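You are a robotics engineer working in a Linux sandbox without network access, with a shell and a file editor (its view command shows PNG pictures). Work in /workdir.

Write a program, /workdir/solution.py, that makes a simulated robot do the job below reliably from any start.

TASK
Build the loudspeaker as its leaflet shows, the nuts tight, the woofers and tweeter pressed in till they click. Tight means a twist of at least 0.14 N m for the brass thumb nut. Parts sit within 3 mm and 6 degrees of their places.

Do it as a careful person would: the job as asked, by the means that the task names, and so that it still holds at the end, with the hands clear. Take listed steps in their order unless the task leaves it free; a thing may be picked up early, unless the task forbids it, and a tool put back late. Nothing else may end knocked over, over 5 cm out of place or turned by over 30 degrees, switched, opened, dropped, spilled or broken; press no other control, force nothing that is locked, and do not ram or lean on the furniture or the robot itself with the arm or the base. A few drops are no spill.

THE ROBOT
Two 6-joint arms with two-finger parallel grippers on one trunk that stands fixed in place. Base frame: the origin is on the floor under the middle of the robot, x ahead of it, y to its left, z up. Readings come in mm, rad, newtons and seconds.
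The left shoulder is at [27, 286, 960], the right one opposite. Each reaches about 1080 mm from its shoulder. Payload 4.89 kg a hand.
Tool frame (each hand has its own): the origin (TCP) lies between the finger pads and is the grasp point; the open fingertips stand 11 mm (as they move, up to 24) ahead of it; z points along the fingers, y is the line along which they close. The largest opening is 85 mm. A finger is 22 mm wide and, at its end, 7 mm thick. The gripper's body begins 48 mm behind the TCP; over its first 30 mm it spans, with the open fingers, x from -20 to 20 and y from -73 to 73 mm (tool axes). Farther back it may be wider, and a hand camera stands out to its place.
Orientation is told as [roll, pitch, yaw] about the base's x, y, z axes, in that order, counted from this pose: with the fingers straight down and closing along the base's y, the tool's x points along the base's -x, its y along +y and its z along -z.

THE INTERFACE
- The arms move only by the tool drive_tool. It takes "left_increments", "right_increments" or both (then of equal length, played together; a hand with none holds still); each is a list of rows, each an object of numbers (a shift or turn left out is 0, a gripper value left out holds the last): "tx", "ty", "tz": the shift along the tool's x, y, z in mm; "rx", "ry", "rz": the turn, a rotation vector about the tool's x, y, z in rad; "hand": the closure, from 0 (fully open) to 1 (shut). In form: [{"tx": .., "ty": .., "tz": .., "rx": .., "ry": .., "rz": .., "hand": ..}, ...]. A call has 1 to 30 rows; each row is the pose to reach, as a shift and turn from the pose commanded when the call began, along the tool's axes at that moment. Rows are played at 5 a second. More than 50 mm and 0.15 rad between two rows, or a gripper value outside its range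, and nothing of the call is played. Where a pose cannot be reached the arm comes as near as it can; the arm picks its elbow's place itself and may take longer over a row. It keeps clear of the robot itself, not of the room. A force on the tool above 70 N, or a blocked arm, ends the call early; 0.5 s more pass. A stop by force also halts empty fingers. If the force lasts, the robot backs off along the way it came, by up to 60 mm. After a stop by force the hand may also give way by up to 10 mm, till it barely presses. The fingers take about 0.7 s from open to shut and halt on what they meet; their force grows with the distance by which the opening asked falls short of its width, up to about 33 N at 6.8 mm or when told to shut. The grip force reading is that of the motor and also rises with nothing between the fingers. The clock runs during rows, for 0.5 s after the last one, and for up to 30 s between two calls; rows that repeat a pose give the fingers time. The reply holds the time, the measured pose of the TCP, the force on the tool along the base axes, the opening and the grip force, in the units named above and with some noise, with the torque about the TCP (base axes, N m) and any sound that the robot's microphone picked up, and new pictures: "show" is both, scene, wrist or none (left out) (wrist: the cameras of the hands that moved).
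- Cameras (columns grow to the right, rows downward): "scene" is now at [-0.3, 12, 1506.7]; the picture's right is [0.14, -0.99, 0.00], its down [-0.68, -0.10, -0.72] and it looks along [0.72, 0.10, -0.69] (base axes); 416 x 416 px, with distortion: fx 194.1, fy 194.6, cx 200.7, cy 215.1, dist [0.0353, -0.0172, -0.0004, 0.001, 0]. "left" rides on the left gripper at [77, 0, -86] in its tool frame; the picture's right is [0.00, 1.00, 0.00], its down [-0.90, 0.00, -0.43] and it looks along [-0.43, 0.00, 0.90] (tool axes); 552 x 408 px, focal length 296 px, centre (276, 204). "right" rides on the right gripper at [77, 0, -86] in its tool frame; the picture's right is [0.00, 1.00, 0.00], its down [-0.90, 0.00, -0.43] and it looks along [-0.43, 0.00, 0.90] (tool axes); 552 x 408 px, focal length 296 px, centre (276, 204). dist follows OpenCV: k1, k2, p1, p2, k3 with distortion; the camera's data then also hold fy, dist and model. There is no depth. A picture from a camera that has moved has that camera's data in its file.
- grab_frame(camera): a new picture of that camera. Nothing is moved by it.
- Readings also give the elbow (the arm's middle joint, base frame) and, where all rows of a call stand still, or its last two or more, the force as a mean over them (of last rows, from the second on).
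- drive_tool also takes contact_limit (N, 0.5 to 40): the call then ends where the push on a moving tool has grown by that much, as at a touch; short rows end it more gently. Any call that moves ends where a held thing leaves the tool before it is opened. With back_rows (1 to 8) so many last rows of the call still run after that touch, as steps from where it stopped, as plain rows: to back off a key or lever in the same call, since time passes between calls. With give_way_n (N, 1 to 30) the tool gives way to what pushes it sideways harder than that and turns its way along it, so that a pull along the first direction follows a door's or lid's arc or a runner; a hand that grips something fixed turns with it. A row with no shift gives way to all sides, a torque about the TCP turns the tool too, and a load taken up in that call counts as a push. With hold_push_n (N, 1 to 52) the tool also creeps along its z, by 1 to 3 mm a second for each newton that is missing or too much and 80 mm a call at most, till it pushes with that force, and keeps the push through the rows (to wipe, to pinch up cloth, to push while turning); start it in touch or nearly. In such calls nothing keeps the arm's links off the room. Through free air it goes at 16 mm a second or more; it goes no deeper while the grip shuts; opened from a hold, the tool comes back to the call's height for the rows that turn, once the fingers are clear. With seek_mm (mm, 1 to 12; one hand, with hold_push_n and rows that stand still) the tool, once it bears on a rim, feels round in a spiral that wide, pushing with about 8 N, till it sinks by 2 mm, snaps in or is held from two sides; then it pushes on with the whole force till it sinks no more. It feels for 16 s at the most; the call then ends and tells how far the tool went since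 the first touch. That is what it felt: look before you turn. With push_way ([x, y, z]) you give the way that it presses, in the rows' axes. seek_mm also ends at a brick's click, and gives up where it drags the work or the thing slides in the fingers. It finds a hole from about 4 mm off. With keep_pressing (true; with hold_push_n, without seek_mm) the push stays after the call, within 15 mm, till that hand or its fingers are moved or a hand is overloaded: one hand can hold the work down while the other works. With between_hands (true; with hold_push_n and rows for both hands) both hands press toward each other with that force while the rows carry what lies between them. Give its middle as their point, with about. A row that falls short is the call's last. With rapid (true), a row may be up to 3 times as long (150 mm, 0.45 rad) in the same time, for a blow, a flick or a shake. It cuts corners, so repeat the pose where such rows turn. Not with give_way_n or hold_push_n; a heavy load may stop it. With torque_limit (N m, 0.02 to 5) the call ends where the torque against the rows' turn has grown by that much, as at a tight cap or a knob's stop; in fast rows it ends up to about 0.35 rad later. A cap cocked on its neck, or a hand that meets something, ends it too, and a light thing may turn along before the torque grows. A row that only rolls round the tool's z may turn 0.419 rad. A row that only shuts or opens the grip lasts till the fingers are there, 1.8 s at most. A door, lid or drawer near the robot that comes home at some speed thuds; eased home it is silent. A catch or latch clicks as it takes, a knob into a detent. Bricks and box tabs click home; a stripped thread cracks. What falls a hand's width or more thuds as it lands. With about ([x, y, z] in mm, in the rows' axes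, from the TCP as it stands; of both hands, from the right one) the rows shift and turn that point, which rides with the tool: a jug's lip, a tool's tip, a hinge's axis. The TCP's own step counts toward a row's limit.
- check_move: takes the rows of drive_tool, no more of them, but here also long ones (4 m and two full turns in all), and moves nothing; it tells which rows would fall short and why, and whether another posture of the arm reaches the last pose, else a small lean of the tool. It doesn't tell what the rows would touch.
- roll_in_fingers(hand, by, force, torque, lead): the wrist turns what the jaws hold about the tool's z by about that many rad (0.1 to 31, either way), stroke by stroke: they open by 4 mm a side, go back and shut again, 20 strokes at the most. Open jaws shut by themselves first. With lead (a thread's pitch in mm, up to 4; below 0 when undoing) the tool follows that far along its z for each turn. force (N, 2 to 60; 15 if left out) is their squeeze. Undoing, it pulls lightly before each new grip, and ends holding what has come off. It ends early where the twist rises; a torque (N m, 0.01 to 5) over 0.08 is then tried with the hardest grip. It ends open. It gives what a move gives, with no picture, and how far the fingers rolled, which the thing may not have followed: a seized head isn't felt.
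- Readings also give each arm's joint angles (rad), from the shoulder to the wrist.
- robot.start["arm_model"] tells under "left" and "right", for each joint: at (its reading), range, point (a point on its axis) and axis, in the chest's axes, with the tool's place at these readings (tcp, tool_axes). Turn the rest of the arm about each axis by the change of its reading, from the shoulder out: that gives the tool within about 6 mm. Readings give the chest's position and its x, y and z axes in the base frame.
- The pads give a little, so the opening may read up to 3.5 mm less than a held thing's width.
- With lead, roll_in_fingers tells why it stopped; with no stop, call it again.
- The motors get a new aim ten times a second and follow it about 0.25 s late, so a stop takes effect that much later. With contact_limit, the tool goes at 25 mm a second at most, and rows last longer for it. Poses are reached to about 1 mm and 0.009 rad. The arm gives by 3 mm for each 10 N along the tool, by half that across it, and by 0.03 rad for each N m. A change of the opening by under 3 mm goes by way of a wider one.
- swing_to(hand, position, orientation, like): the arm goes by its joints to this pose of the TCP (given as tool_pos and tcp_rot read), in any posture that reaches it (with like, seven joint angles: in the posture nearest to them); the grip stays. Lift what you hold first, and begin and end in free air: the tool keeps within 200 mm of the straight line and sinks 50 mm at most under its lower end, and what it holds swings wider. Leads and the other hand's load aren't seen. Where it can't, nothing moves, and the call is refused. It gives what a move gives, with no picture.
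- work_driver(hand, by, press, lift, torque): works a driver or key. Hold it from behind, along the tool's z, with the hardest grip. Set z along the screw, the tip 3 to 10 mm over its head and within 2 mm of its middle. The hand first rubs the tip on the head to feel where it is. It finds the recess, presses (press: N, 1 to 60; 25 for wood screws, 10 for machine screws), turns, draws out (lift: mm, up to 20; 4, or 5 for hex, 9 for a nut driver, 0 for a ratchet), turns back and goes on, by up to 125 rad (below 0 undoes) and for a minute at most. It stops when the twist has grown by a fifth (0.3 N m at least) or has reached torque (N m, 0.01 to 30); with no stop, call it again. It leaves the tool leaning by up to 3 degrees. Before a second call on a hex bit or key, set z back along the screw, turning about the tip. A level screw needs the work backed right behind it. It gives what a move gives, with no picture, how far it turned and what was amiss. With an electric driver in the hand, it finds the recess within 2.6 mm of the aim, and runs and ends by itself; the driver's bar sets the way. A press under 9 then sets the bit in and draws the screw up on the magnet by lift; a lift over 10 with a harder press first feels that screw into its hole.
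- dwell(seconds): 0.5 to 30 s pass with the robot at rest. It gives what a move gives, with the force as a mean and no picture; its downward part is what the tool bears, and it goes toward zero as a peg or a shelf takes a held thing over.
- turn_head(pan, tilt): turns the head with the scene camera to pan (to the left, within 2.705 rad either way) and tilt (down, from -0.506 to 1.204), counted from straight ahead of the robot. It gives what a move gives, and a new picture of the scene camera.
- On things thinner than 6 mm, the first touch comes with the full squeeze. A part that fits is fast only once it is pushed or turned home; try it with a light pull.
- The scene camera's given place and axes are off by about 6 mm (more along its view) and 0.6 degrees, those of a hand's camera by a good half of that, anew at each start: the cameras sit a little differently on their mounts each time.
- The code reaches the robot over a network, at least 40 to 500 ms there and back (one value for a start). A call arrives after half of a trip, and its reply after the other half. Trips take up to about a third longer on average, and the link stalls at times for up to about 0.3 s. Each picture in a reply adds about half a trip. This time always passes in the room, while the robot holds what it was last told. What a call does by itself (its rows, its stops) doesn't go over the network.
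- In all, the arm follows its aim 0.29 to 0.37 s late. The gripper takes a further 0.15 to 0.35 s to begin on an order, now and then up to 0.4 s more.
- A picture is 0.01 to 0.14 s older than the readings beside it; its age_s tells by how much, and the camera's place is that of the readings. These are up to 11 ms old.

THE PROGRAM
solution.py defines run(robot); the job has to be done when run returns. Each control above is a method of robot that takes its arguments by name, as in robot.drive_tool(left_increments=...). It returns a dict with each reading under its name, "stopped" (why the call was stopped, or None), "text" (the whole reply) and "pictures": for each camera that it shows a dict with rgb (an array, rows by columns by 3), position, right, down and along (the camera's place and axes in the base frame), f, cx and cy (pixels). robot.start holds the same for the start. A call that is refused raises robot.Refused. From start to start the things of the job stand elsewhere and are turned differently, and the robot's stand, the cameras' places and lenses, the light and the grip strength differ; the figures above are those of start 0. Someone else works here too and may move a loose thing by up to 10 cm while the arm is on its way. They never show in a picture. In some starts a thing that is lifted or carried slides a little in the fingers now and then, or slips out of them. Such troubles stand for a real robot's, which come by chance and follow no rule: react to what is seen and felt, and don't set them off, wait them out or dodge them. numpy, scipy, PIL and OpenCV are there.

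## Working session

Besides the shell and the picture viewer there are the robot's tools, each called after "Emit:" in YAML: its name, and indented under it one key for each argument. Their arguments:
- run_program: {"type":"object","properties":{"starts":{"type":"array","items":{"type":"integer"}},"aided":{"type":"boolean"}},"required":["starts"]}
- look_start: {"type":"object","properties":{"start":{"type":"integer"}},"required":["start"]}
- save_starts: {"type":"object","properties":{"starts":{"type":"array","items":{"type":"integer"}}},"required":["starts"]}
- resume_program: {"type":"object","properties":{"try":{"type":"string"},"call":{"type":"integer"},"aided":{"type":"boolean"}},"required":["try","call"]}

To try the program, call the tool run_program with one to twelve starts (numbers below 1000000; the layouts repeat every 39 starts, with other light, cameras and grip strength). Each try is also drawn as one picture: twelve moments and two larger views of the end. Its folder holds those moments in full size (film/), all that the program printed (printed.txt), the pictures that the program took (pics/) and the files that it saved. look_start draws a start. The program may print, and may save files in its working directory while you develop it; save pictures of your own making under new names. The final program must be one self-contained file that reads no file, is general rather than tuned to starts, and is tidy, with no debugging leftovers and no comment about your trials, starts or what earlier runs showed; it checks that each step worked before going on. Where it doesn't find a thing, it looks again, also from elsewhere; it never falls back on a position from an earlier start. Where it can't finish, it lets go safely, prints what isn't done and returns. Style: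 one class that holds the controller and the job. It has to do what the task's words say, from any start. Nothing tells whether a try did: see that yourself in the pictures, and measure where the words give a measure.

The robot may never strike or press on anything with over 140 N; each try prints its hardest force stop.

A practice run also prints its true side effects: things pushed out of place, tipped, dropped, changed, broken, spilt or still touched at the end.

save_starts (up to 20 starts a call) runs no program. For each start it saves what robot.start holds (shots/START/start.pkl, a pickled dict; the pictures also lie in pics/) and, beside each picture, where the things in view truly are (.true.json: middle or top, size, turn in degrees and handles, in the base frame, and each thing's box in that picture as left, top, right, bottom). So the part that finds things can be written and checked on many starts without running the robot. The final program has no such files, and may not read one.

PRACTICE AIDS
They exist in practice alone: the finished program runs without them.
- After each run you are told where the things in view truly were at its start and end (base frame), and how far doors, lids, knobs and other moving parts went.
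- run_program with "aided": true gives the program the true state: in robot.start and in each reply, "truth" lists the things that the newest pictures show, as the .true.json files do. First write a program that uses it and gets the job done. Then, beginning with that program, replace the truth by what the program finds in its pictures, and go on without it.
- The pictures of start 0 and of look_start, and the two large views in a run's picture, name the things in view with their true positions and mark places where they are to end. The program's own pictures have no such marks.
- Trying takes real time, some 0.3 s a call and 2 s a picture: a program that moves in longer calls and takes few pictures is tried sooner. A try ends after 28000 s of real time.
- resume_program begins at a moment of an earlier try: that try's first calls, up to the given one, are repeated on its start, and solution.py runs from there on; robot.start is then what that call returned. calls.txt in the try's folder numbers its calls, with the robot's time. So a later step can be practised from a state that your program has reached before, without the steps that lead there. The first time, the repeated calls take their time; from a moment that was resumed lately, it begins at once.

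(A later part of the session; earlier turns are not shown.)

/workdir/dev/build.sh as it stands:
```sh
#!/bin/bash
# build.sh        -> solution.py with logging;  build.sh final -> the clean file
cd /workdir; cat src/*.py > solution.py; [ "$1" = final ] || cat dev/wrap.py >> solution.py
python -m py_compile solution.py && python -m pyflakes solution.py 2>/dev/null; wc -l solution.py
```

```bash
cd /workdir; sed -n 1,330p src/g_builder.py
```

```text
# ---------------------------------------------------------------- the job

class SpeakerBuilder:
    """Drives the robot through the job. One hand works while the other is parked.

    A step that goes wrong raises RuntimeError; persist then clears the hand, looks round and tries anew.
    """

    def __init__(self, robot):
        self.robot = robot
        self.readings = dict(robot.start)
        self.facing = robot.start["head pan, tilt"][0]
        self.sounds = []
        wall = compose(flat_pose(0, 0, 0, self.facing), flat_pose(0, 560, 0))
        self.hands = [hand_of("left", 1, wall), hand_of("right", -1, wall)]
        self.hand = self.hands[1]
        self.load = None
        self.cabinet = self.table = None
        self.boards, self.stands, self.loose = [], [], []
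        self.filled = []

    # ------------------------------------------------------------ what is known

    @property
    def tool(self):
        rot = Rotation.from_euler("xyz", self.readings[f"{self.hand.name}_tcp_rot"]).as_matrix()
        return np.array(self.readings[f"{self.hand.name}_tool_pos"], float), rot @ FINGERS_DOWN

    @property
    def width(self):
        return self.readings[f"{self.hand.name}_grip_width"]

    def carried(self, tool):
        """The load as it is with the tool in a pose."""
        return thing_at(self.load.kind, compose(tool, inverse(self.load.hold)))

    def fitted(self):
        """The fitted parts, but for those that have become part of the closed cabinet."""
        return [seated(kind, self.cabinet, seat) for kind, seat in self.filled if kind.round or self.cabinet.kind is CABINET]

    def on_floor(self, part):
        """Whether a loose part lies flat inside the cabinet."""
        return (outside([self.cabinet], middle_of(part)) < 0 and tilt_of(part.pose[1]) < 0.2
                and lowest(part) < TABLE + FLOOR + 3)

    def hands_in_turn(self):
        return [self.hand, *without(self.hands, self.hand)]

    def empty_seats(self, kind):
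        return [seat for seat in kind.seats if all(seat is not other for _, other in self.filled)]

    def missing(self, kind):
        """How many parts of a kind are neither fitted nor known to lie somewhere."""
        return len(self.empty_seats(kind)) - len(of_kind(self.loose, kind))

    def obstacles(self, but=None):
        return without([self.cabinet, *self.fitted(), *self.loose, *self.stands], but)

    # ------------------------------------------------------------ moving

    def command(self, control, **arguments):
        try:
            reply = control(**arguments)
        except self.robot.Refused as refusal:
            raise RuntimeError(f"the robot refused: {refusal}") from refusal
        self.readings.update(reply)
        self.sounds += re.findall("snap|pop", " ".join(re.findall("heard: (.*)", reply["text"])))
        if self.load and self.width < self.load.width - 3.5:
            name, self.load = self.load.kind.name, None
            raise RuntimeError(f"the {name} slipped out of the fingers")
        return reply

    def play(self, rows, **options):
        return self.command(self.robot.drive_tool, **{f"{self.hand.name}_increments": rows}, **options)["stopped"]

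    def drive(self, poses, **options):
        """Takes the tool through some poses, and tells why it stopped early, if it did."""
        for first in range(0, len(poses), 24):
            here = inverse(self.tool)
            stopped = self.play([row_of(compose(here, pose)) for pose in poses[first:first + 24]], **options)
            if stopped:
                return stopped
        return None

    def follow(self, poses, exact=False):
        """A move through free air. An exact one is corrected if the readings are off its last pose."""
        stopped = self.drive(poses + poses[-1:])
        for _ in range(2):
            if not stopped and (1.0 if exact else 5.0) < norm(self.tool[0] - poses[-1][0]) < 30:
                stopped = self.drive(poses[-1:] * 2)
        if stopped or norm(self.tool[0] - poses[-1][0]) > 8:
            raise RuntimeError(f"the {self.hand.name} arm did not get where it was sent")

    def move(self, goal, step=12.0, exact=False):
        self.follow(route(self.hand, self.tool, goal, step), exact)

    def feel(self, goal, limit, step=2.5, via=()):
        """Creeps toward a pose until the push has grown by limit. Tells whether it did."""
        poses = [*via, *route(self.hand, via[-1] if via else self.tool, goal, step), goal]
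        return bool(self.drive(poses, contact_limit=limit))

    def close_in(self, tool, what):
        """Goes down round something that is to be gripped."""
        self.move(backed_off(tool, HOVER - 5), exact=True)
        if self.feel(tool, 3.0, 4.0) and norm(self.tool[0] - tool[0]) > 2.5:
            raise RuntimeError(f"the fingers met something on their way to the {what}")

    def set_width(self, width):
        self.play([{"hand": float(np.clip(1 - width / OPEN, 0, 1))}] * 2)

    def headroom(self, pose):
        """How far the hand and its load are above the height at which they pass over everything."""
        things = [gripper_at(pose, 0)] + ([self.carried(pose)] if self.load else [])
        return min(map(lowest, things)) - CLEAR_HEIGHT

    def raised(self, pose):
        return pulled_in(self.hand, shifted(pose, max(0.0, -self.headroom(pose)) * UP))

    def travel(self, goal, exact=False):
        """Goes up, across and down to a pose."""
        start, end = self.raised(self.tool), self.raised(goal)
        across = [self.raised(pose) for pose in route(self.hand, start, end, 36)]
        self.follow(route(self.hand, self.tool, start, 24) + across + route(self.hand, end, goal, 24), exact)

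    def withdraw(self, distance=HOVER):
        tool = self.tool
        self.follow([pulled_in(self.hand, backed_off(tool, back)) if back > 15 else backed_off(tool, back)
                     for back in (3, *np.linspace(8, distance, math.ceil(distance / 12)))])

    def park(self):
        bearing = self.facing - 0.2 if self.hand.side > 0 else -0.1
        self.travel((self.hand.shoulder + spin(bearing) @ (370, 0, 140), FINGERS_DOWN))

    def use(self, hand):
        if hand is not self.hand:
            self.park()
            self.hand = hand

    def use_for(self, place):
        """Changes hands if the one in use does not reach a place."""
        if not within_reach(self.hand, place):
            self.use(nearer_hand(self.hands, place))

    # ------------------------------------------------------------ looking

    def shoot(self):
        shot = self.command(self.robot.grab_frame, camera=self.hand.name)["pictures"][self.hand.name]
        picture = picture_of(shot, self.hand, self.tool, self.width)
        if self.load:
            blank_out(picture.clear, picture, points_of(self.carried(self.tool)))
        return picture

    def look(self, target, distance, swings=(-0.8, 0.8), lean=0.45):
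        """Pictures of a place, one for each swing from the arm's own heading, as near to that as the arm gets."""
        def barred(view):
            pose = viewing_pose(target, *view)
            return 0.0 if reachable(self.hand, pose, 10) and self.headroom(pose) >= 0 else math.inf

        if not self.load and self.width < OPEN - 2:
            self.set_width(OPEN)
        pictures = []
        for swing in swings:
            heading = heading_to(self.hand, target) + swing
            view = cheapest([(abs(aside) + 2 * abs(tip - lean) + back / 150, (distance + back, heading + aside, tip))
                             for aside in np.arange(-6, 7) * 0.2 for tip in np.arange(0.05, 1.0, 0.1)
                             for back in (0, 30, 60, 120, 200, 300)], barred)
            if view:
                self.travel(viewing_pose(target, *view))
                pictures.append(self.shoot())
        return pictures

    def survey(self, variant):
        """Pictures of the whole table. Each variant takes them from other places."""
        aside, swing = ((0.0, 0.0), (0.14, 0.9), (-0.14, -0.9))[variant]
        bearings = self.facing + aside + np.linspace(0.52, -0.6, 5)
        sites = [spin(bearing) @ [distance, 0, TABLE]
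                 for distance, ring_order in ((690, bearings), (950, bearings[::-1])) for bearing in ring_order]
        pictures = []
        for hand in self.hands_in_turn():
            for site in (site for site in sites if nearer_hand(self.hands, site) is hand):
                self.use(hand)
                pictures += self.look(site, 390, [swing], 0.35)
        return pictures

    def calibrate(self, pictures):
        """Learns each camera's colour cast and how it sits on its mount, from its fingers and the things found."""
        sightings = []
        for hand in self.hands:
            own = [picture for picture in pictures if picture.hand is hand]
            if own:
                hand.grey = table_grey(own)
                mean = changed(own[0], tool=AT_REST, clear=np.ones_like(own[0].clear),
                               smooth=np.mean([picture.smooth for picture in own], axis=0))
                fingers = thing_at(OPEN_FINGERS, AT_REST)
                hand.mount[:3] -= fit(fingers, [mean], [5, 5, 5, 1e-4, 1e-4, 1e-4]).pose[0] @ CAMERA_AXES
                sightings.append((fingers, np.array([0.1, 0.05, 0.2, 1e-4, 1e-4, 1e-4]), views_of(fingers, [mean], ())))
        things = [self.cabinet, *self.loose] if self.cabinet else []
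        for reaches in ((6, 6, 5, 5, 4, 4), (3, 3, 2, 2, 2, 2)) if things else ():
            calibrate(sightings + [(thing, level_slack(9, 0.1), views_of(thing, pictures, without(things, thing)))
                                   for thing in things if is_level(thing) and thing.kind is not PAD], self.hands, reaches)

    def get_bearings(self):
        """Finds the cabinet, the two boards and the loose parts."""
        self.use(self.hands[0])
        pictures = []
        for variant in range(3):
            pictures += self.survey(variant)
            if not self.cabinet:
                self.calibrate(pictures)
                found = find(CABINET, pictures, region_round(spin(self.facing) @ [830, 0, 0], 480), [], 1)
                if not found:
                    continue
                self.cabinet = found[0]
                for hand in self.hands_in_turn():
                    self.use(hand)
                    pictures += self.look(middle_of(self.cabinet), 270, (-1.0, 1.0))
                self.calibrate(pictures)
            centre = self.cabinet.pose[0]
            self.loose += find(BAFFLE, pictures, region_round(centre, 690), self.obstacles(), self.missing(BAFFLE))
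            self.boards = find(BOARD, pictures, region_round(centre, 690, self.cabinet, 380), self.obstacles(), 2)
            self.table = len(self.boards) == 2 and find_table(self.boards, pictures, self.obstacles())
            if self.table:
                for hand in self.hands:
                    hand.wall = compose(self.table.pose, flat_pose(0, TABLE_TOP.half[1], 0))
                self.take_stock(pictures, centre, 690)
                self.calibrate(pictures)
                if variant or not any(map(self.missing, LEAFLET_ORDER)):
                    self.stands = [thing_at(part.kind.stand, part.pose) for part in self.loose if part.kind.stand]
                    return
        raise RuntimeError("the cabinet and the boards with its parts were not found")

    def take_stock(self, pictures, centre, half):
        """Forgets the loose parts that new pictures do not bear out, and finds missing ones round a place."""
        for part in self.loose:
            check = refit(part, pictures, self.obstacles(part))
            if check.seen > 50 and check.match < 0.3:
                self.loose = without(self.loose, part)
        around = region_round(centre, half, self.table, -5)
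        within = region_round(centre, half, self.cabinet)
        levels = (FLOOR, 30, 74) if self.cabinet.kind is CABINET else (83, 60)
        for kind in filter(self.missing, SEARCH_ORDER):
            wanted = self.missing(kind)
            found = find(kind, [on_table(picture, self.table) for picture in pictures], around,
                         [self.cabinet, *self.loose], wanted, self.boards + self.stands)
            found = [part for part in found if part.match > 0.62 or depth_on(self.table, middle_of(part)) < WORK_DEPTH + 15]
            for level in levels if sum(part.match > 0.68 for part in found) < wanted else ():
                found += find(kind, pictures, within, self.fitted() + self.loose, wanted, [self.cabinet], TABLE + level)
            self.loose += distinct(found)[:wanted]

    def search(self, kind):
        """Looks the table over until a part of a kind turns up."""
        for variant in range(3):
            pictures = self.survey(variant)
            self.track_cabinet(pictures)
            self.take_stock(pictures, self.cabinet.pose[0], 690)
            if of_kind(self.loose, kind):
                return
        raise RuntimeError(f"no {kind.name} is to be seen")

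    def inspect(self, part):
        """Finds a part anew from near by, also if it was moved. Gives it with the pictures that show it."""
        for _ in range(3):
            centre, kind = middle_of(part), part.kind
            self.use(nearer_hand(self.hands, centre))
            pictures = self.look(centre, 215 + kind.radius / 2)
            known = self.loose = without(self.loose, part)
            self.loose = list(known)
            self.take_stock(pictures, centre, 3 * round((130 + kind.radius) / 3))
            found = [new for new in of_kind(self.loose, kind) if all(new is not old for old in known)]
            if not found:
                break
            part = min(found, key=lambda new: norm(middle_of(new) - centre))
            if norm(middle_of(part) - centre) < 30:
                return part, pictures
        raise RuntimeError(f"the {part.kind.name} is not where it was")

    def track_cabinet(self, pictures):
        """Fits the cabinet to new pictures, and looks for it if they do not show it where it stood."""
        found = refit(self.cabinet, pictures, self.fitted() + self.loose, 3.0)
        for distance, swings in ((380, (-0.6, 0.6)), (480, (-1.2, 0.0, 1.2))):
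            if found.match > LEAST_MATCH:
                break
            pictures = self.look(middle_of(self.cabinet), distance, swings)
            found = (find(self.cabinet.kind, pictures, region_round(self.cabinet.pose[0], 330), [], 1) or [found])[0]
        if found.match < LEAST_MATCH:
            raise RuntimeError("the cabinet is not to be seen")
        old = yaw_of(self.cabinet.pose[1])
        self.cabinet.pose = flat_pose(*found.pose[0][:2], TABLE, old + wrap(yaw_of(found.pose[1]) - old, math.pi))

    def peek(self, tool):
        """Updates the cabinet's pose from a pose of the tool over it, following it if it was moved. Gives the picture."""
        vantage = compose(inverse(self.cabinet.pose), tool)
        for _ in range(3):
            before = self.cabinet.pose
            self.travel(self.raised(compose(before, vantage)))
            picture = self.shoot()
            self.track_cabinet([picture])
            if norm(self.cabinet.pose[0] - before[0]) < 10:
                break
        return picture

    def measure_load(self, picture):
        """Sees whether the load has slid in the fingers, and takes that into account."""
        tool = picture.tool
        picture.clear[:] = 1.0
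        held, fingers = self.carried(tool), [gripper_at(tool, self.load.width, whole=False)]
        still = fit(held, [picture], [0.7, 0.1, 0.7, 0.003, 0.02, 0.003], fingers, tool[1], wide=False)
        sunk = [thing_at(held.kind, shifted(held.pose, -drop * UP)) for drop in (0, 4, 8, 12)]
        slid = max((fit(guess, [picture], [2.5, 0.1, 2.5, 0.003, 0.1, 0.003], fingers, tool[1]) for guess in sunk),
                   key=lambda thing: thing.score)
        if slid.match > max(0.5, still.match + 0.12) and np.abs(points_of(slid) - points_of(held)).max() > 2.0:
            self.load.hold = compose(inverse(slid.pose), tool)

    # ------------------------------------------------------------ handling

    def pick(self, part, serves):
        """Takes a part up. Tells whether the grip suits the seat, as judged by serves."""
        for _ in range(3):
            part, pictures = self.inspect(part)
            others = self.obstacles(part)
            grasp = plan_grasp(self.hands, part, others, self.boards, serves)
            if not grasp:
                raise RuntimeError(f"there is no way to grip the {part.kind.name}")
            part.pose = grasp.pose
            hold = compose(inverse(part.pose), grasp.tool)
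            self.use(grasp.hand)
            self.set_width(grasp.opening)
            self.travel(backed_off(grasp.tool, HOVER))
```

```bash
cd /workdir; sed -n 330,700p src/g_builder.py
```

```text
            self.travel(backed_off(grasp.tool, HOVER))
            pictures.append(self.shoot())
            check = refit(part, pictures[-1:], others, 0.8)
            if check.match > 0.35 and norm(middle_of(check) - middle_of(part)) < 2.5:
                break
        else:
            raise RuntimeError(f"the {part.kind.name} does not stay where it is seen")
        part.pose = refit(part, pictures, others, 0.8).pose
        tool = compose(part.pose, hold)
        self.close_in(tool, part.kind.name)
        self.set_width(0)
        if not -3.5 < self.width - grasp.width < 2.5:
            raise RuntimeError(f"the fingers did not close on the {part.kind.name} as they should")
        self.loose = without(self.loose, part)
        off_centre = to_local(tool, self.tool[0]) * [1, 0, 1]  # the fingers have centred the part between them
        self.load = SimpleNamespace(kind=part.kind, width=self.width, taken_at=self.tool, stance=grasp.stance,
                                    hold=compose(hold, (off_centre, np.eye(3))))
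        rise = max(25.0, TABLE + 80 - lowest(part)) if outside([self.cabinet], middle_of(part)) < 0 else 25.0
        self.follow([pulled_in(self.hand, shifted(self.tool, z * UP)) if z > 15 else shifted(self.tool, z * UP)
                     for z in (2, 5, *np.arange(10, rise + 8, 8))])
        return grasp.direct

    def make_room(self, part):
        """If the fingers cannot get at a part, drags it off the cabinet's walls, or sets a neighbour aside."""
        def can_take(thing, ignoring=None):
            return plan_grasp(self.hands, thing, without(self.obstacles(thing), ignoring), self.boards, anyhow)

        if can_take(part):
            return
        if self.on_floor(part):
            side = np.sign(to_local(self.cabinet.pose, part.pose[0])[0])
            self.drag(part, to_world(self.cabinet.pose, (46 * side, 0, FLOOR)) - part.pose[0])
        for other in without(self.loose, part):
            if other.kind is not BAFFLE and can_take(part, other) and can_take(other):
                self.set_aside(other, [thing_at(other.kind, other.pose)])
                return

    def drag(self, part, shift):
        """Shifts a part that lies flat, under the fingertips."""
        self.use_for(part.pose[0])
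        self.travel((part.pose[0] + 115 * UP, upright(self.tool[1])))
        self.touch_top(part)
        goal = shifted(self.tool, shift * [1, 1, 0])
        self.play([{}] * 3, hold_push_n=3.5)
        self.drive(route(self.hand, self.tool, goal, max(0.7, norm(shift) / 20)) + [goal], hold_push_n=3.5)
        part.pose = shifted(part.pose, shift * [1, 1, 0])
        self.withdraw(60)

    def lower(self, goal):
        """Lowers the load to its seat, with small nudges where it catches. Tells whether it went in."""
        kind, part = self.load.kind, self.carried(goal)
        height = kind.entry + 13
        for x, y, way in NUDGES:
            aim = compose(compose(part.pose, flat_pose(x, y, 0, 0 if kind.round else way / kind.radius)), self.load.hold)
            bottom, above = shifted(aim, (kind.proud - 4) * UP), shifted(aim, (height + 3) * UP)
            self.feel(bottom, 2.5, 1.7, via=[shifted(self.tool, 3 * UP), above, above])
            height = self.tool[0][2] - goal[0][2]
            if height < kind.catch - 3:
                if height > kind.proud + 2:
                    self.feel(shifted(self.tool, (kind.proud - 4 - height) * UP), 7.0)
                return True
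            if height > min(kind.catch + 7.5, kind.entry + 3.5):
                break
        self.move(shifted(self.tool, (kind.entry + 16 - height) * UP), 6.0)
        return False

    def release(self, play=10.0):
        load, self.load = self.load, None
        self.set_width(load.width + play)

    def resting_tool(self, serves, keep_out):
        """The tool's pose that stands the load on its rails or a free spot, where it can be taken as serves asks."""
        kind, hold, obstacles = self.load.kind, self.load.hold, self.obstacles()

        def tool_for(poses):
            tools = [compose(pose, hold) for pose in poses]
            return cheapest([(strain(self.hand, tool), tool) for tool in tools if reachable(self.hand, backed_off(tool, HOVER))],
                            lambda tool: crowding(room_for(way_out(tool), self.load.width + 10, obstacles), 1.0))

        def tool_at(spot):
            return tool_for([resting(kind, spot, spot[2], spin(yaw) @ standing_rot(self.load)) for yaw in ALL_ROUND])

        def unfit(spot):
            tool = tool_at(spot)
            grasp = tool and plan_grasp(self.hands, self.carried(tool), obstacles, self.boards, serves)
            if not grasp:
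                return math.inf
            return 1.0 if takers and is_level(self.carried(tool)) and not grasp.direct else 0.0

        if kind is BAFFLE:
            return tool_for([compose(rails.pose, flat_pose(0, 0, 0, yaw))
                             for rails in of_kind(self.stands, kind.stand) for yaw in ALONG_Y])
        takers = [hand for hand in self.hands if serves(hand, kind.grips[0].hold)]
        spots, room = free_spots(kind, self.table, self.boards, [*obstacles, *keep_out])
        costs = (np.maximum(0, 60 - room) / 25 + np.linalg.norm(spots - self.cabinet.pose[0], axis=1) / 250
                 + 2 * ~within_reach(self.hand, spots, -15)
                 + 9 * ~np.any([within_reach(hand, spots) for hand in takers or self.hands], axis=0))
        spot = cheapest(zip(costs, spots), unfit)
        return None if spot is None else tool_at(spot)

    def set_down(self, serves=anyhow, keep_out=()):
        """Stands the load where it is easy to take again, clear of some things if it can, or else where it was."""
        self.travel(self.raised(self.tool))
        self.measure_load(self.shoot())
        goal = self.resting_tool(serves, keep_out) or self.resting_tool(serves, ()) or self.load.taken_at
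        self.travel(pulled_in(self.hand, shifted(goal, 28 * UP)))
        self.feel(shifted(goal, -5 * UP), 2.5, 1.7, via=[shifted(goal, 18 * UP)])
        if self.tool[0][2] > goal[0][2] + 18:
            raise RuntimeError(f"something is in the way of the {self.load.kind.name}")
        self.loose.append(self.carried(goal))
        self.release()
        self.withdraw()

    def set_aside(self, part, keep_out):
        """Moves a loose part clear of some things."""
        def serves(hand, _):
            return any(reachable(hand, (spot + 30 * UP, FINGERS_DOWN)) for spot in spots)

        spots = free_spots(part.kind, self.table, self.boards, [*self.obstacles(part), *keep_out])[0]
        self.pick(part, serves)
        self.set_down(serves, keep_out)

    # ------------------------------------------------------------ the steps

    def place_cabinet(self):
        """Slides the cabinet to where the hands reach its seats, clearing its way first."""
        for _ in range(8):
            self.use(nearer_hand(self.hands, self.cabinet.pose[0]))
            pictures = self.look(middle_of(self.cabinet), 330, (-0.5, 0.5))
            self.track_cabinet(pictures)
            self.take_stock(pictures, self.cabinet.pose[0], 300)
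            slide = plan_slide(self.hands, self.cabinet, self.table, self.boards, self.loose)
            if not slide:
                return
            for part in slide.blocking:
                self.set_aside(part, [thing_at(CABINET, pose) for pose in slide.poses])
            if not slide.blocking:
                self.slide_cabinet(slide)
        raise RuntimeError("the cabinet could not be brought within reach")

    def slide_cabinet(self, slide):
        self.use(slide.hand)
        self.set_width(28)
        self.travel(shifted(compose(self.cabinet.pose, slide.hold), HOVER * UP))
        self.track_cabinet([self.shoot()])
        if norm(self.cabinet.pose[0] - slide.poses[0][0]) > 4:
            return
        self.close_in(compose(self.cabinet.pose, slide.hold), "cabinet's wall")
        self.set_width(0)
        if not 8 < self.width < 15:
            raise RuntimeError("the fingers did not close on the cabinet's wall")
        try:
            self.follow([compose(pose, slide.hold) for pose in slide.poses])
        finally:
            pose = compose(self.tool, inverse(slide.hold))
            self.cabinet.pose = flat_pose(*pose[0][:2], TABLE, yaw_of(pose[1]))
        self.set_width(28)
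        self.withdraw()

    def fetch(self, kind):
        """Takes up a part of a kind in a grip that suits one of its empty seats, and gives that seat."""
        def effort(pair):
            centre, site = middle_of(pair[0]), to_world(self.cabinet.pose, pair[1])
            hands = [hand for hand in self.hands if within_reach(hand, site)]
            return not any(within_reach(hand, centre, -25) for hand in hands), len(hands), norm(centre - site)

        def serves(hand, hold):
            return bool(seat_tools(hand, kind, hold, self.cabinet, seat))

        for _ in range(6):
            if not of_kind(self.loose, kind):
                self.search(kind)
            part, seat = min(itertools.product(of_kind(self.loose, kind), self.empty_seats(kind)), key=effort)
            self.make_room(part)
            if self.pick(part, serves):
                return seat
            self.set_down(serves)
        raise RuntimeError(f"no grip on a {kind.name} suits its seat")

    def seat_tool(self, seat):
        """The best pose of the tool with the load at a seat."""
        others = [self.cabinet, *self.fitted()]
        tools = seat_tools(self.hand, self.load.kind, self.load.hold, self.cabinet, seat)
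        goal = cheapest([(cost + norm(turn_vector(tool[1] @ self.tool[1].T)) / 8, tool) for cost, tool in tools],
                        lambda tool: crowding(room_for([backed_off(tool, 3)], self.load.width + 8, others), 0.0))
        if not goal:
            raise RuntimeError(f"the {self.load.kind.name} cannot be brought to its seat as it is held")
        return goal

    def insert(self, seat):
        """Brings the load over its seat, takes aim and lowers it in."""
        kind, tool = self.load.kind, self.seat_tool(seat)
        x, y, _ = to_local(self.cabinet.pose, self.tool[0]) / np.where(seat, seat, 1)
        if kind is NUT and max(x, y) < 0.9:  # a nut goes by way of a corner, not across the baffle's holes
            self.travel(self.raised((to_world(self.cabinet.pose, np.multiply(seat, (-1, 1, 1) if x < y else (1, -1, 1))), tool[1])))
        self.measure_load(self.peek(compose(tool, PAST) if kind is BAFFLE else tool))
        self.travel(shifted(self.seat_tool(seat), (kind.entry + 15) * UP))
        if not self.lower(self.seat_tool(seat)):
            raise RuntimeError(f"the {kind.name} does not go into its seat")

    def tighten(self, seat):
        """Spins the nut that rests on a stud down until it is tight."""
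        tight = compose(seated(NUT, self.cabinet, seat).pose, NUT.grips[0].hold)[0]
        for _ in range(8):
            self.move((tight + 2 * UP, upright(self.tool[1])), 3.0, exact=True)
            reply = self.command(self.robot.roll_in_fingers, hand=self.hand.name, by=31, torque=NUT_TORQUE, lead=NUT_PITCH)
            if "rose to the torque" in reply["text"]:
                return
        raise RuntimeError("the thumb nut does not get tight")

    def touch_top(self, part):
        """Sets the fingertips on a part. Gives the pose that the tool has if the part is where it is thought to be."""
        opening, height = part.kind.top
        on_top = (to_world(part.pose, (0, 0, height + tip_length(opening))), upright(self.tool[1]))
        above, near = (shifted(on_top, rise * UP) for rise in (max(9.0, self.tool[0][2] - on_top[0][2]), 8.0))
        self.move(above, exact=True)
        if abs(self.width - opening) > 2:
            self.set_width(opening)
        self.feel(shifted(on_top, -7 * UP), 1.5, 1.5, via=route(self.hand, above, near, 4.0))
        return on_top

    def press_home(self, part):
        """Presses on a part with both fingertips until it is down, and until its catch has taken if it has one."""
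        for force in (11, 14, 18, 24):
            on_top = self.touch_top(part)
            proud = self.tool[0][2] - on_top[0][2]
            if proud < -3:
                break
            if self.sounds[-1:] == ["snap"] if part.kind.clicks else proud < 2.2:
                return
            self.play([{}] * 10, hold_push_n=force)
        raise RuntimeError(f"the {part.kind.name} does not go home")

    def view_inside(self, part):
        """A part in the cabinet as it is seen from above, near the pose that it is thought to have."""
        self.set_width(OPEN)
        pictures = [self.peek(compose((self.cabinet.pose[0] + 90 * UP, upright(self.tool[1])), PAST))]
        others = [self.cabinet] + [other for other in self.fitted() if norm(other.pose[0] - part.pose[0]) > 30]
        found = refit(part, pictures, others, 3.0)
        if found.match < 0.5:
            found = refit(part, self.look(middle_of(part), 230, lean=0.1), others, 5.0)
        if found.match < LEAST_MATCH:
            raise RuntimeError(f"the {part.kind.name} is not seen near its place")
        return found

    def square(self, pad, side):
        """Pushes a pad that lies askew against the cabinet's end wall, which turns it straight."""
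        self.use_for(pad.pose[0])
        starts = [compose(self.cabinet.pose, (np.array([28 * side, 0, FLOOR + 9 + tip_length(0)]), spin(yaw) @ FINGERS_DOWN))
                  for yaw in ALONG_Y]
        start = min(starts, key=lambda tool: strain(self.hand, tool))
        self.set_width(0)
        self.travel(backed_off(start, HOVER))
        self.close_in(start, "damping pad")
        self.feel(shifted(start, self.cabinet.pose[1] @ (24 * side, 0, 0)), 1.5, 1.5)
        self.move(start)
        self.withdraw(60)
        pad.pose = compose(self.cabinet.pose, flat_pose(87 * side, 0, FLOOR))

    def adjust(self, seat, pad=None):
        """Brings a pad that lies in the cabinet to its place."""
        for attempt in range(12):
            pad = self.view_inside(pad or seated(PAD, self.cabinet, seat))
            error = pose_gap(seated(PAD, self.cabinet, seat).pose, pad.pose)
            askew = abs(wrap(error[5], math.pi)) > 0.075
            if askew and norm(error[:3]) < 5:
                self.square(pad, np.sign(seat[0]))
            elif norm(error[:3]) > min(1.2 + 0.2 * attempt, 2.4):
                self.drag(pad, 1.15 * error[:3])
            else:
                return
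        raise RuntimeError("the damping pad does not come to lie in its place")

    def fit_next(self, kind):
        """Fits one part of a kind, and checks that it sits as it should."""
        for pad, seat in itertools.product(of_kind(self.loose, PAD), self.empty_seats(PAD)):
            if kind is PAD and self.on_floor(pad) and to_local(self.cabinet.pose, pad.pose[0]) @ np.multiply(seat, (1, 0, 0)) > 0:
                self.loose = without(self.loose, pad)
                self.adjust(seat, thing_at(PAD, flat_pose(*pad.pose[0][:2], TABLE + FLOOR, yaw_of(pad.pose[1]))))
                self.filled.append((kind, seat))
                return
        if self.cabinet.kind is CABINET and not seats_in_reach(self.hands, self.cabinet):
            self.place_cabinet()
        seat = self.fetch(kind)
        self.sounds = []
        self.insert(seat)
        self.release(7.0 if kind.lean else 10.0)
        if kind is NUT:
            self.tighten(seat)
        if kind is not PAD:
            self.withdraw(kind.grips[0].depth + 18)
            self.press_home(seated(kind, self.cabinet, seat))
        self.withdraw(max(kind.entry, 25))
        if kind is BAFFLE:
            self.cabinet.kind = CLOSED_CABINET
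        if kind is PAD:
            self.adjust(seat)
        if kind is CROSSOVER:
            found = self.view_inside(seated(kind, self.cabinet, seat))
            if norm(found.pose[0] - seated(kind, self.cabinet, seat).pose[0]) > 3:
                raise RuntimeError("the crossover board does not sit on its pins")
        self.filled.append((kind, seat))

    def free_hand(self):
        """Takes the hand up out of the work, and sets down what it holds."""
        if not self.load:
            self.set_width(self.width + 8)
        if self.headroom(self.tool) < 0:
            self.withdraw(min(70.0, 10 - self.headroom(self.tool)))
        if self.load:
            self.set_down()

    def recover(self):
        """Frees the hand after a setback, and looks at the place where it happened."""
        place = np.append(self.tool[0][:2], TABLE + 20)
        self.free_hand()
        pictures = self.look(place, 340)
        self.track_cabinet(pictures)
        self.take_stock(pictures, place, 270)

    def persist(self, step, *arguments):
        """Does a step, trying anew after each of the first few setbacks."""
        for attempt in range(6):
            try:
                if attempt:
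                    self.recover()
                return step(*arguments)
            except RuntimeError as setback:
                print(f"Setback: {setback}.")
        raise RuntimeError("too many setbacks")

    def build(self):
        try:
            self.get_bearings()
            self.persist(self.place_cabinet)
            for kind in LEAFLET_ORDER:
                for seat in PAD.seats if kind is BAFFLE else ():
                    self.persist(self.adjust, seat)
                while self.empty_seats(kind):
                    self.persist(self.fit_next, kind)
            print("The loudspeaker is built.")
        except RuntimeError as failure:
            undone = [f"{len(self.empty_seats(kind))} x {kind.name}" for kind in LEAFLET_ORDER if self.empty_seats(kind)]
            print(f"Gave up: {failure}. Not fitted: {', '.join(undone)}.")
        for step in (self.free_hand, self.park):
            try:
                step()
            except RuntimeError as failure:
                print(f"Could not clear the hand: {failure}.")


def run(robot):
    SpeakerBuilder(robot).build()
```

```bash
cd /workdir; dev/build.sh; cat dev/wrap.py; cat dev/odd.py
```

```text
1858 solution.py


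# ================================================================ dev logging (not in the final file)
import pickle, time, traceback
np.set_printoptions(precision=2, suppress=True, linewidth=200)
NAME={'speaker cabinet':CABINET,'front baffle':BAFFLE,'cabinet brace':BRACE,'damping pad':PAD,'crossover board':CROSSOVER,'woofer':WOOFER,'tweeter':TWEETER,'brass thumb nut':NUT,'speaker parts board':BOARD,'speaker panel board':BOARD}
LOG=open('log.txt','w')
def log(*a): print(*a,file=LOG,flush=True)
def desc(t): return f"{t.kind.name[:5]}{middle_of(t).round(1)} y{math.degrees(yaw_of(t.pose[1])):.1f} T{math.degrees(tilt_of(t.pose[1])):.1f} m{t.match:.2f}"
def short(a):
    if isinstance(a,SimpleNamespace) and hasattr(a,'pose'): return desc(a)
    if isinstance(a,SimpleNamespace): return getattr(a,'name','..')
    if isinstance(a,tuple) and len(a)==2 and getattr(a[1],'shape',0)==(3,3): return f"{a[0].round(1)} y{math.degrees(yaw_of(a[1]@FINGERS_DOWN)):.0f} T{math.degrees(tilt_of(a[1]@FINGERS_DOWN)):.0f}"
    if isinstance(a,(list,tuple)) and a and isinstance(a[0],SimpleNamespace): return '['+' '.join(short(x) for x in a[:2])+']'
    if callable(a): return ''
    return str(a)[:60]
class Dev(SpeakerBuilder):
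    hs=[]; depth=0; calls=0; shots=None; truth=()
    def command(s,control,**kw):
        def wrapped(**kw):
            r=control(**kw); s.calls+=1; s.last=r
            if 'truth' in r and r.get('pictures'): s.truth=r['truth']
            heard=re.findall('heard: (.*)',r['text'])
            soft='as much as was asked' in str(r.get('stopped'))
            if soft and s.stack[-1]=='lower': s.hs.append(r[s.hand.name+'_tool_pos'][2])
            if (r.get('stopped') and not soft) or heard: log('  '*s.depth,f'#{s.calls} STOP',str(r.get('stopped'))[:110],heard or '',r.get(s.hand.name+'_tool_pos'),r.get(s.hand.name+'_force'),'w',r.get(s.hand.name+'_grip_width'))
            if 'lead' in kw: log('  '*s.depth,f'#{s.calls} ROLL',r[s.hand.name+'_tool_pos'],' '.join(l for l in r['text'].split('\n') if not re.match(r'(left|right|chest|head|t:)',l))[:400])
            return r
        return super().command(wrapped,**kw)
    armed=None; drops={}; dropped=()
    def insert(s,seat):
        key=(s.load.kind.name,tuple(seat))
        if s.dropped.count(key)<s.drops.get(key[0],0): s.dropped+=(key,); s.armed=int(RNG.integers(0,11))
        try: return super().insert(seat)
        finally: s.armed=None
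    def play(s,rows,**o):
        if s.armed is not None:
            k=min(s.armed,max(0,len(rows)-4)); s.armed=None; rows=rows[:k+4]; load=s.load; s.load=None
            for r in rows[k:]: r['hand']=max(0,1-(load.width+25)/85)
            super().play(rows); super().play([{}]*3); s.set_width(0); log(f'#{s.calls} !! DROPPED {load.kind.name} row {k}',s.tool[0])
            raise RuntimeError('dropped on purpose')
        return super().play(rows,**o)
    def search(s,kind):
        s.searches=getattr(s,'searches',0)+1
        if s.drops and s.searches>2: raise RuntimeError('not searched')
        return super().search(kind)
    def persist(s,step,*a):
        try: return super().persist(step,*a)
        except RuntimeError:
            if not s.drops or not a or a[0] is BAFFLE: raise
            log('!! SKIPPED',short(a[0])); s.free_hand()
            if hasattr(a[0],'seats'):
                s.filled.append((a[0],s.empty_seats(a[0])[0])); s.lost=1
                if s.missing(a[0])<0: s.loose=without(s.loose,of_kind(s.loose,a[0])[0])
    def shoot(s):
        p=super().shoot(); p.call=s.calls
        if s.shots is None: s.shots=[]
        shot=s.last['pictures'][s.hand.name]
        s.shots.append(dict(call=s.calls,shot={k:shot[k] for k in('rgb','f','cx','cy')},hand=s.hand.name,tool=p.tool,width=s.width,truth=s.truth,where=list(s.stack),
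            load=s.load and (s.load.kind.name,s.load.hold,s.load.width),cabinet=s.cabinet and (s.cabinet.pose,s.cabinet.kind is CLOSED_CABINET),filled=[(k.name,z) for k,z in s.filled],loose=[(t.kind.name,t.pose) for t in s.loose]))
        return p
    def tr(s,t):
        k=CABINET if t.kind is CLOSED_CABINET else t.kind
        c=[u for u in s.truth if NAME.get(u['name']) is k]
        if not c: return ''
        u=min(c,key=lambda u:norm(u['centre']-middle_of(t)))
        return f" ERR{(middle_of(t)-u['centre']).round(1)} y{wrap(math.degrees(yaw_of(t.pose[1]))-u['yaw'],180)*(not k.round):.1f} T{u['tilt']}"
    def after(s,name,res,a):
        if name=='get_bearings':
            log('mounts',*[h.mount*[1,1,1,1e3,1e3,1e3] for h in s.hands])
            for t in [s.table,s.cabinet,*s.boards,*s.loose]: log('   ',desc(t))
        if name=='inspect': return desc(res[0])+s.tr(res[0])
        if name=='track_cabinet': return desc(s.cabinet)+s.tr(s.cabinet)
        if name=='measure_load': t=s.carried(s.tool); return desc(t)+s.tr(t)
        if name=='pick': return f'{res} {s.hand.name} w{s.width} '+short(s.tool)
        if name=='lower': m=f'{res} stops {(np.array(s.hs)-a[0][0][2]).round(1)} end {((s.tool[0]-a[0][0])@s.cabinet.pose[1]).round(1)}'; s.hs.clear(); return m
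        if name=='view_inside':
            if not res: return 'NONE'
            want=seated(res.kind,s.cabinet,min(res.kind.seats,key=lambda z:norm(to_world(s.cabinet.pose,z)-res.pose[0])))
            return f'{res.kind.name[:5]} m{res.match:.2f} off{((res.pose[0]-want.pose[0])@s.cabinet.pose[1]).round(1)} y{math.degrees(wrap(yaw_of(res.pose[1])-yaw_of(want.pose[1]))):.1f} vs truth'+s.tr(want)
        if name=='touch_top': return f'proud {s.tool[0][2]-res[0][2]:.1f}'
        if name=='take_stock': return ' '.join('missing '+f'{k.name}{s.missing(k)}' for k in LEAFLET_ORDER if s.missing(k))
    def follow(s,poses,exact=False):
        try: return super().follow(poses,exact)
        except RuntimeError as e:
            if 'get where' in str(e): log('FOLLOW',short(poses[0]),short(poses[-1]),short(s.tool),len(poses),' | '.join(l for l in s.last['text'].split('\n') if not re.match('chest|head|'+without(s.hands,s.hand)[0].name+'_(f|g|t)',l))[:900])
            raise
def traced(name):
    f=getattr(Dev,name)
    def g(s,*a,**k):
        t0=time.process_time(); quiet=name in('make_room','track_cabinet','measure_load','take_stock','lower','inspect','view_inside','touch_top')
        if not quiet: log('  '*s.depth+f"#{s.calls} t{s.readings['t']:.0f} {name}",*[short(x) for x in a])
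        s.depth+=1; s.stack.append(name)
        try: r=f(s,*a,**k)
        except RuntimeError as e:
            log('  '*s.depth+f'#{s.calls} !! {name}: {e}'); raise
        finally: s.depth-=1; s.stack.pop()
        m=s.after(name,r,a)
        if m: log('  '*s.depth+f"#{s.calls} {name} -> {m} ({time.process_time()-t0:.1f}s)")
        return r
    setattr(Dev,name,g)
for _n in 'get_bearings survey take_stock search inspect track_cabinet measure_load pick lower set_down place_cabinet slide_cabinet insert tighten press_home fit_next recover make_room view_inside touch_top adjust drag square'.split():
    if hasattr(Dev,_n): traced(_n)
_fit=fit
def fit(thing,pictures,slack,*a,**k):
    r=_fit(thing,pictures,slack,*a,**k)
    if DEV.stack and DEV.stack[-1] in('measure_load',):
        log('  '*DEV.depth+f'  fit {r.kind.name[:5]} n{r.seen} m{r.match:.2f} d{(middle_of(r)-middle_of(thing)).round(1)} r{pose_gap(r.pose,thing.pose)[3:].round(3)}')
    return r
_plan_slide=plan_slide
def plan_slide(*a):
    t0=time.process_time(); r=_plan_slide(*a); log('  plan_slide',r and (r.shift,r.swing,r.hand.name,[desc(t) for t in r.blocking]),round(time.process_time()-t0,1)); return r
SNAP=None
def restore(d,S):
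    K={k.name:k for k in (*LEAFLET_ORDER,BRACE.stand,BAFFLE.stand)}
    d.hands=S['hands']; d.hand=d.hands[S['hand']=='right']; d.table=thing_at(TABLE_TOP,S['table']); d.facing=yaw_of(S['table'][1]); d.calls=S['call']
    d.boards=[thing_at(BOARD,b) for b in S['boards']]; d.stands=[thing_at(K[k],q) for k,q in S['stands']]
    d.cabinet=thing_at(CLOSED_CABINET if S['cabinet'][1] else CABINET,S['cabinet'][0]); d.loose=[thing_at(K[k],q) for k,q in S['loose']]
    d.filled=[(K[k],[x for x in K[k].seats if tuple(x)==tuple(z)][0]) for k,z in S['filled']]
    d.command(d.robot.dwell,seconds=0.5)
    if S['load']: d.load=SimpleNamespace(kind=K[S['load'][0]],hold=S['load'][1],width=S['load'][2],taken_at=d.tool,stance=np.eye(3))
def run(robot):
    global DEV
    if SNAP: robot.start.setdefault('head pan, tilt',[0,0])
    global RNG; RNG=np.random.default_rng(int(1000*sum(robot.start.get('left_joint angles',[1]))+robot.start['left_tool_pos'][0]*10)%10000)
    DEV=d=Dev(robot); d.stack=['']; t0=time.time()
    try:
        if SNAP: restore(d,SNAP); snippet(d)
        else: d.build()
    except Exception: print("CRASH", traceback.format_exc().splitlines()[-1]); log(traceback.format_exc())
    log('END calls',d.calls,'t',d.readings['t'],'real',round(time.time()-t0),'cpu',round(time.process_time()))
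    pickle.dump(dict(shots=d.shots,hands=d.hands,table=d.table and d.table.pose,boards=[b.pose for b in d.boards],stands=[(t.kind.name,t.pose) for t in d.stands]),open('data.pkl','wb'))
# odd.py <run prefix>: the noteworthy lines of the logs
import sys,glob,re,numpy as np
num=lambda s:np.array(s.split(),float)
for f in sorted(glob.glob(f'/workdir/runs/{sys.argv[1]}*/log.txt')):
    L=open(f).read().split('\n'); print('==',f.split('/')[-2],L[-2]); last=''; kind=''; st=[]; seen=set()
    for l in L:
        l=l.strip(); o=None
        if m:=re.search(r'fit_next (\w+)$|fit_next (\w+) \w+$',l): kind=(m[1] or m[2])[:3]
        if '!!' in l:
            k=l.split(': ')[-1]
            if k!=last and k not in seen: o=l
            if 'no way' in k or 'no room' in k: seen.add(k)
            last=k
        elif 'FOLLOW' in l or 'Traceback' in l or 'Error' in l: o=l
        elif 'STOP' in l and 'torque asked' not in l and "['snap']" not in l: o=re.sub('; the commanded.*?one','',l)
        elif m:=re.search(r'(inspect|measure_load|track_cabinet) ->.*ERR\[(.*?)\] y(\S+)',l):
            if np.abs(num(m[2])).max()>1.8 and np.abs(num(m[2])).max()<40: o=l
        elif m:=re.search(r'lower -> (\w+) stops \[(.*?)\]',l): st.append(f'{kind}{len(m[2].split())}'+('' if m[1]=='True' else 'F'))
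        elif m:=re.search(r'proud (\S+)',l):
            if abs(float(m[1]))>1.6: o=l+' '+kind
        elif m:=re.search(r'view_inside -> (NONE|\w+ m(\S+))',l):
            if m[1]=='NONE' or float(m[2])<.55: o=l
        if '!!' not in l and 'pick ->' in l: last=''
        if o: print('  ',re.sub(r' \(\d+\.\ds\)','',o)[:170])
    print('  ',' '.join(st))
```

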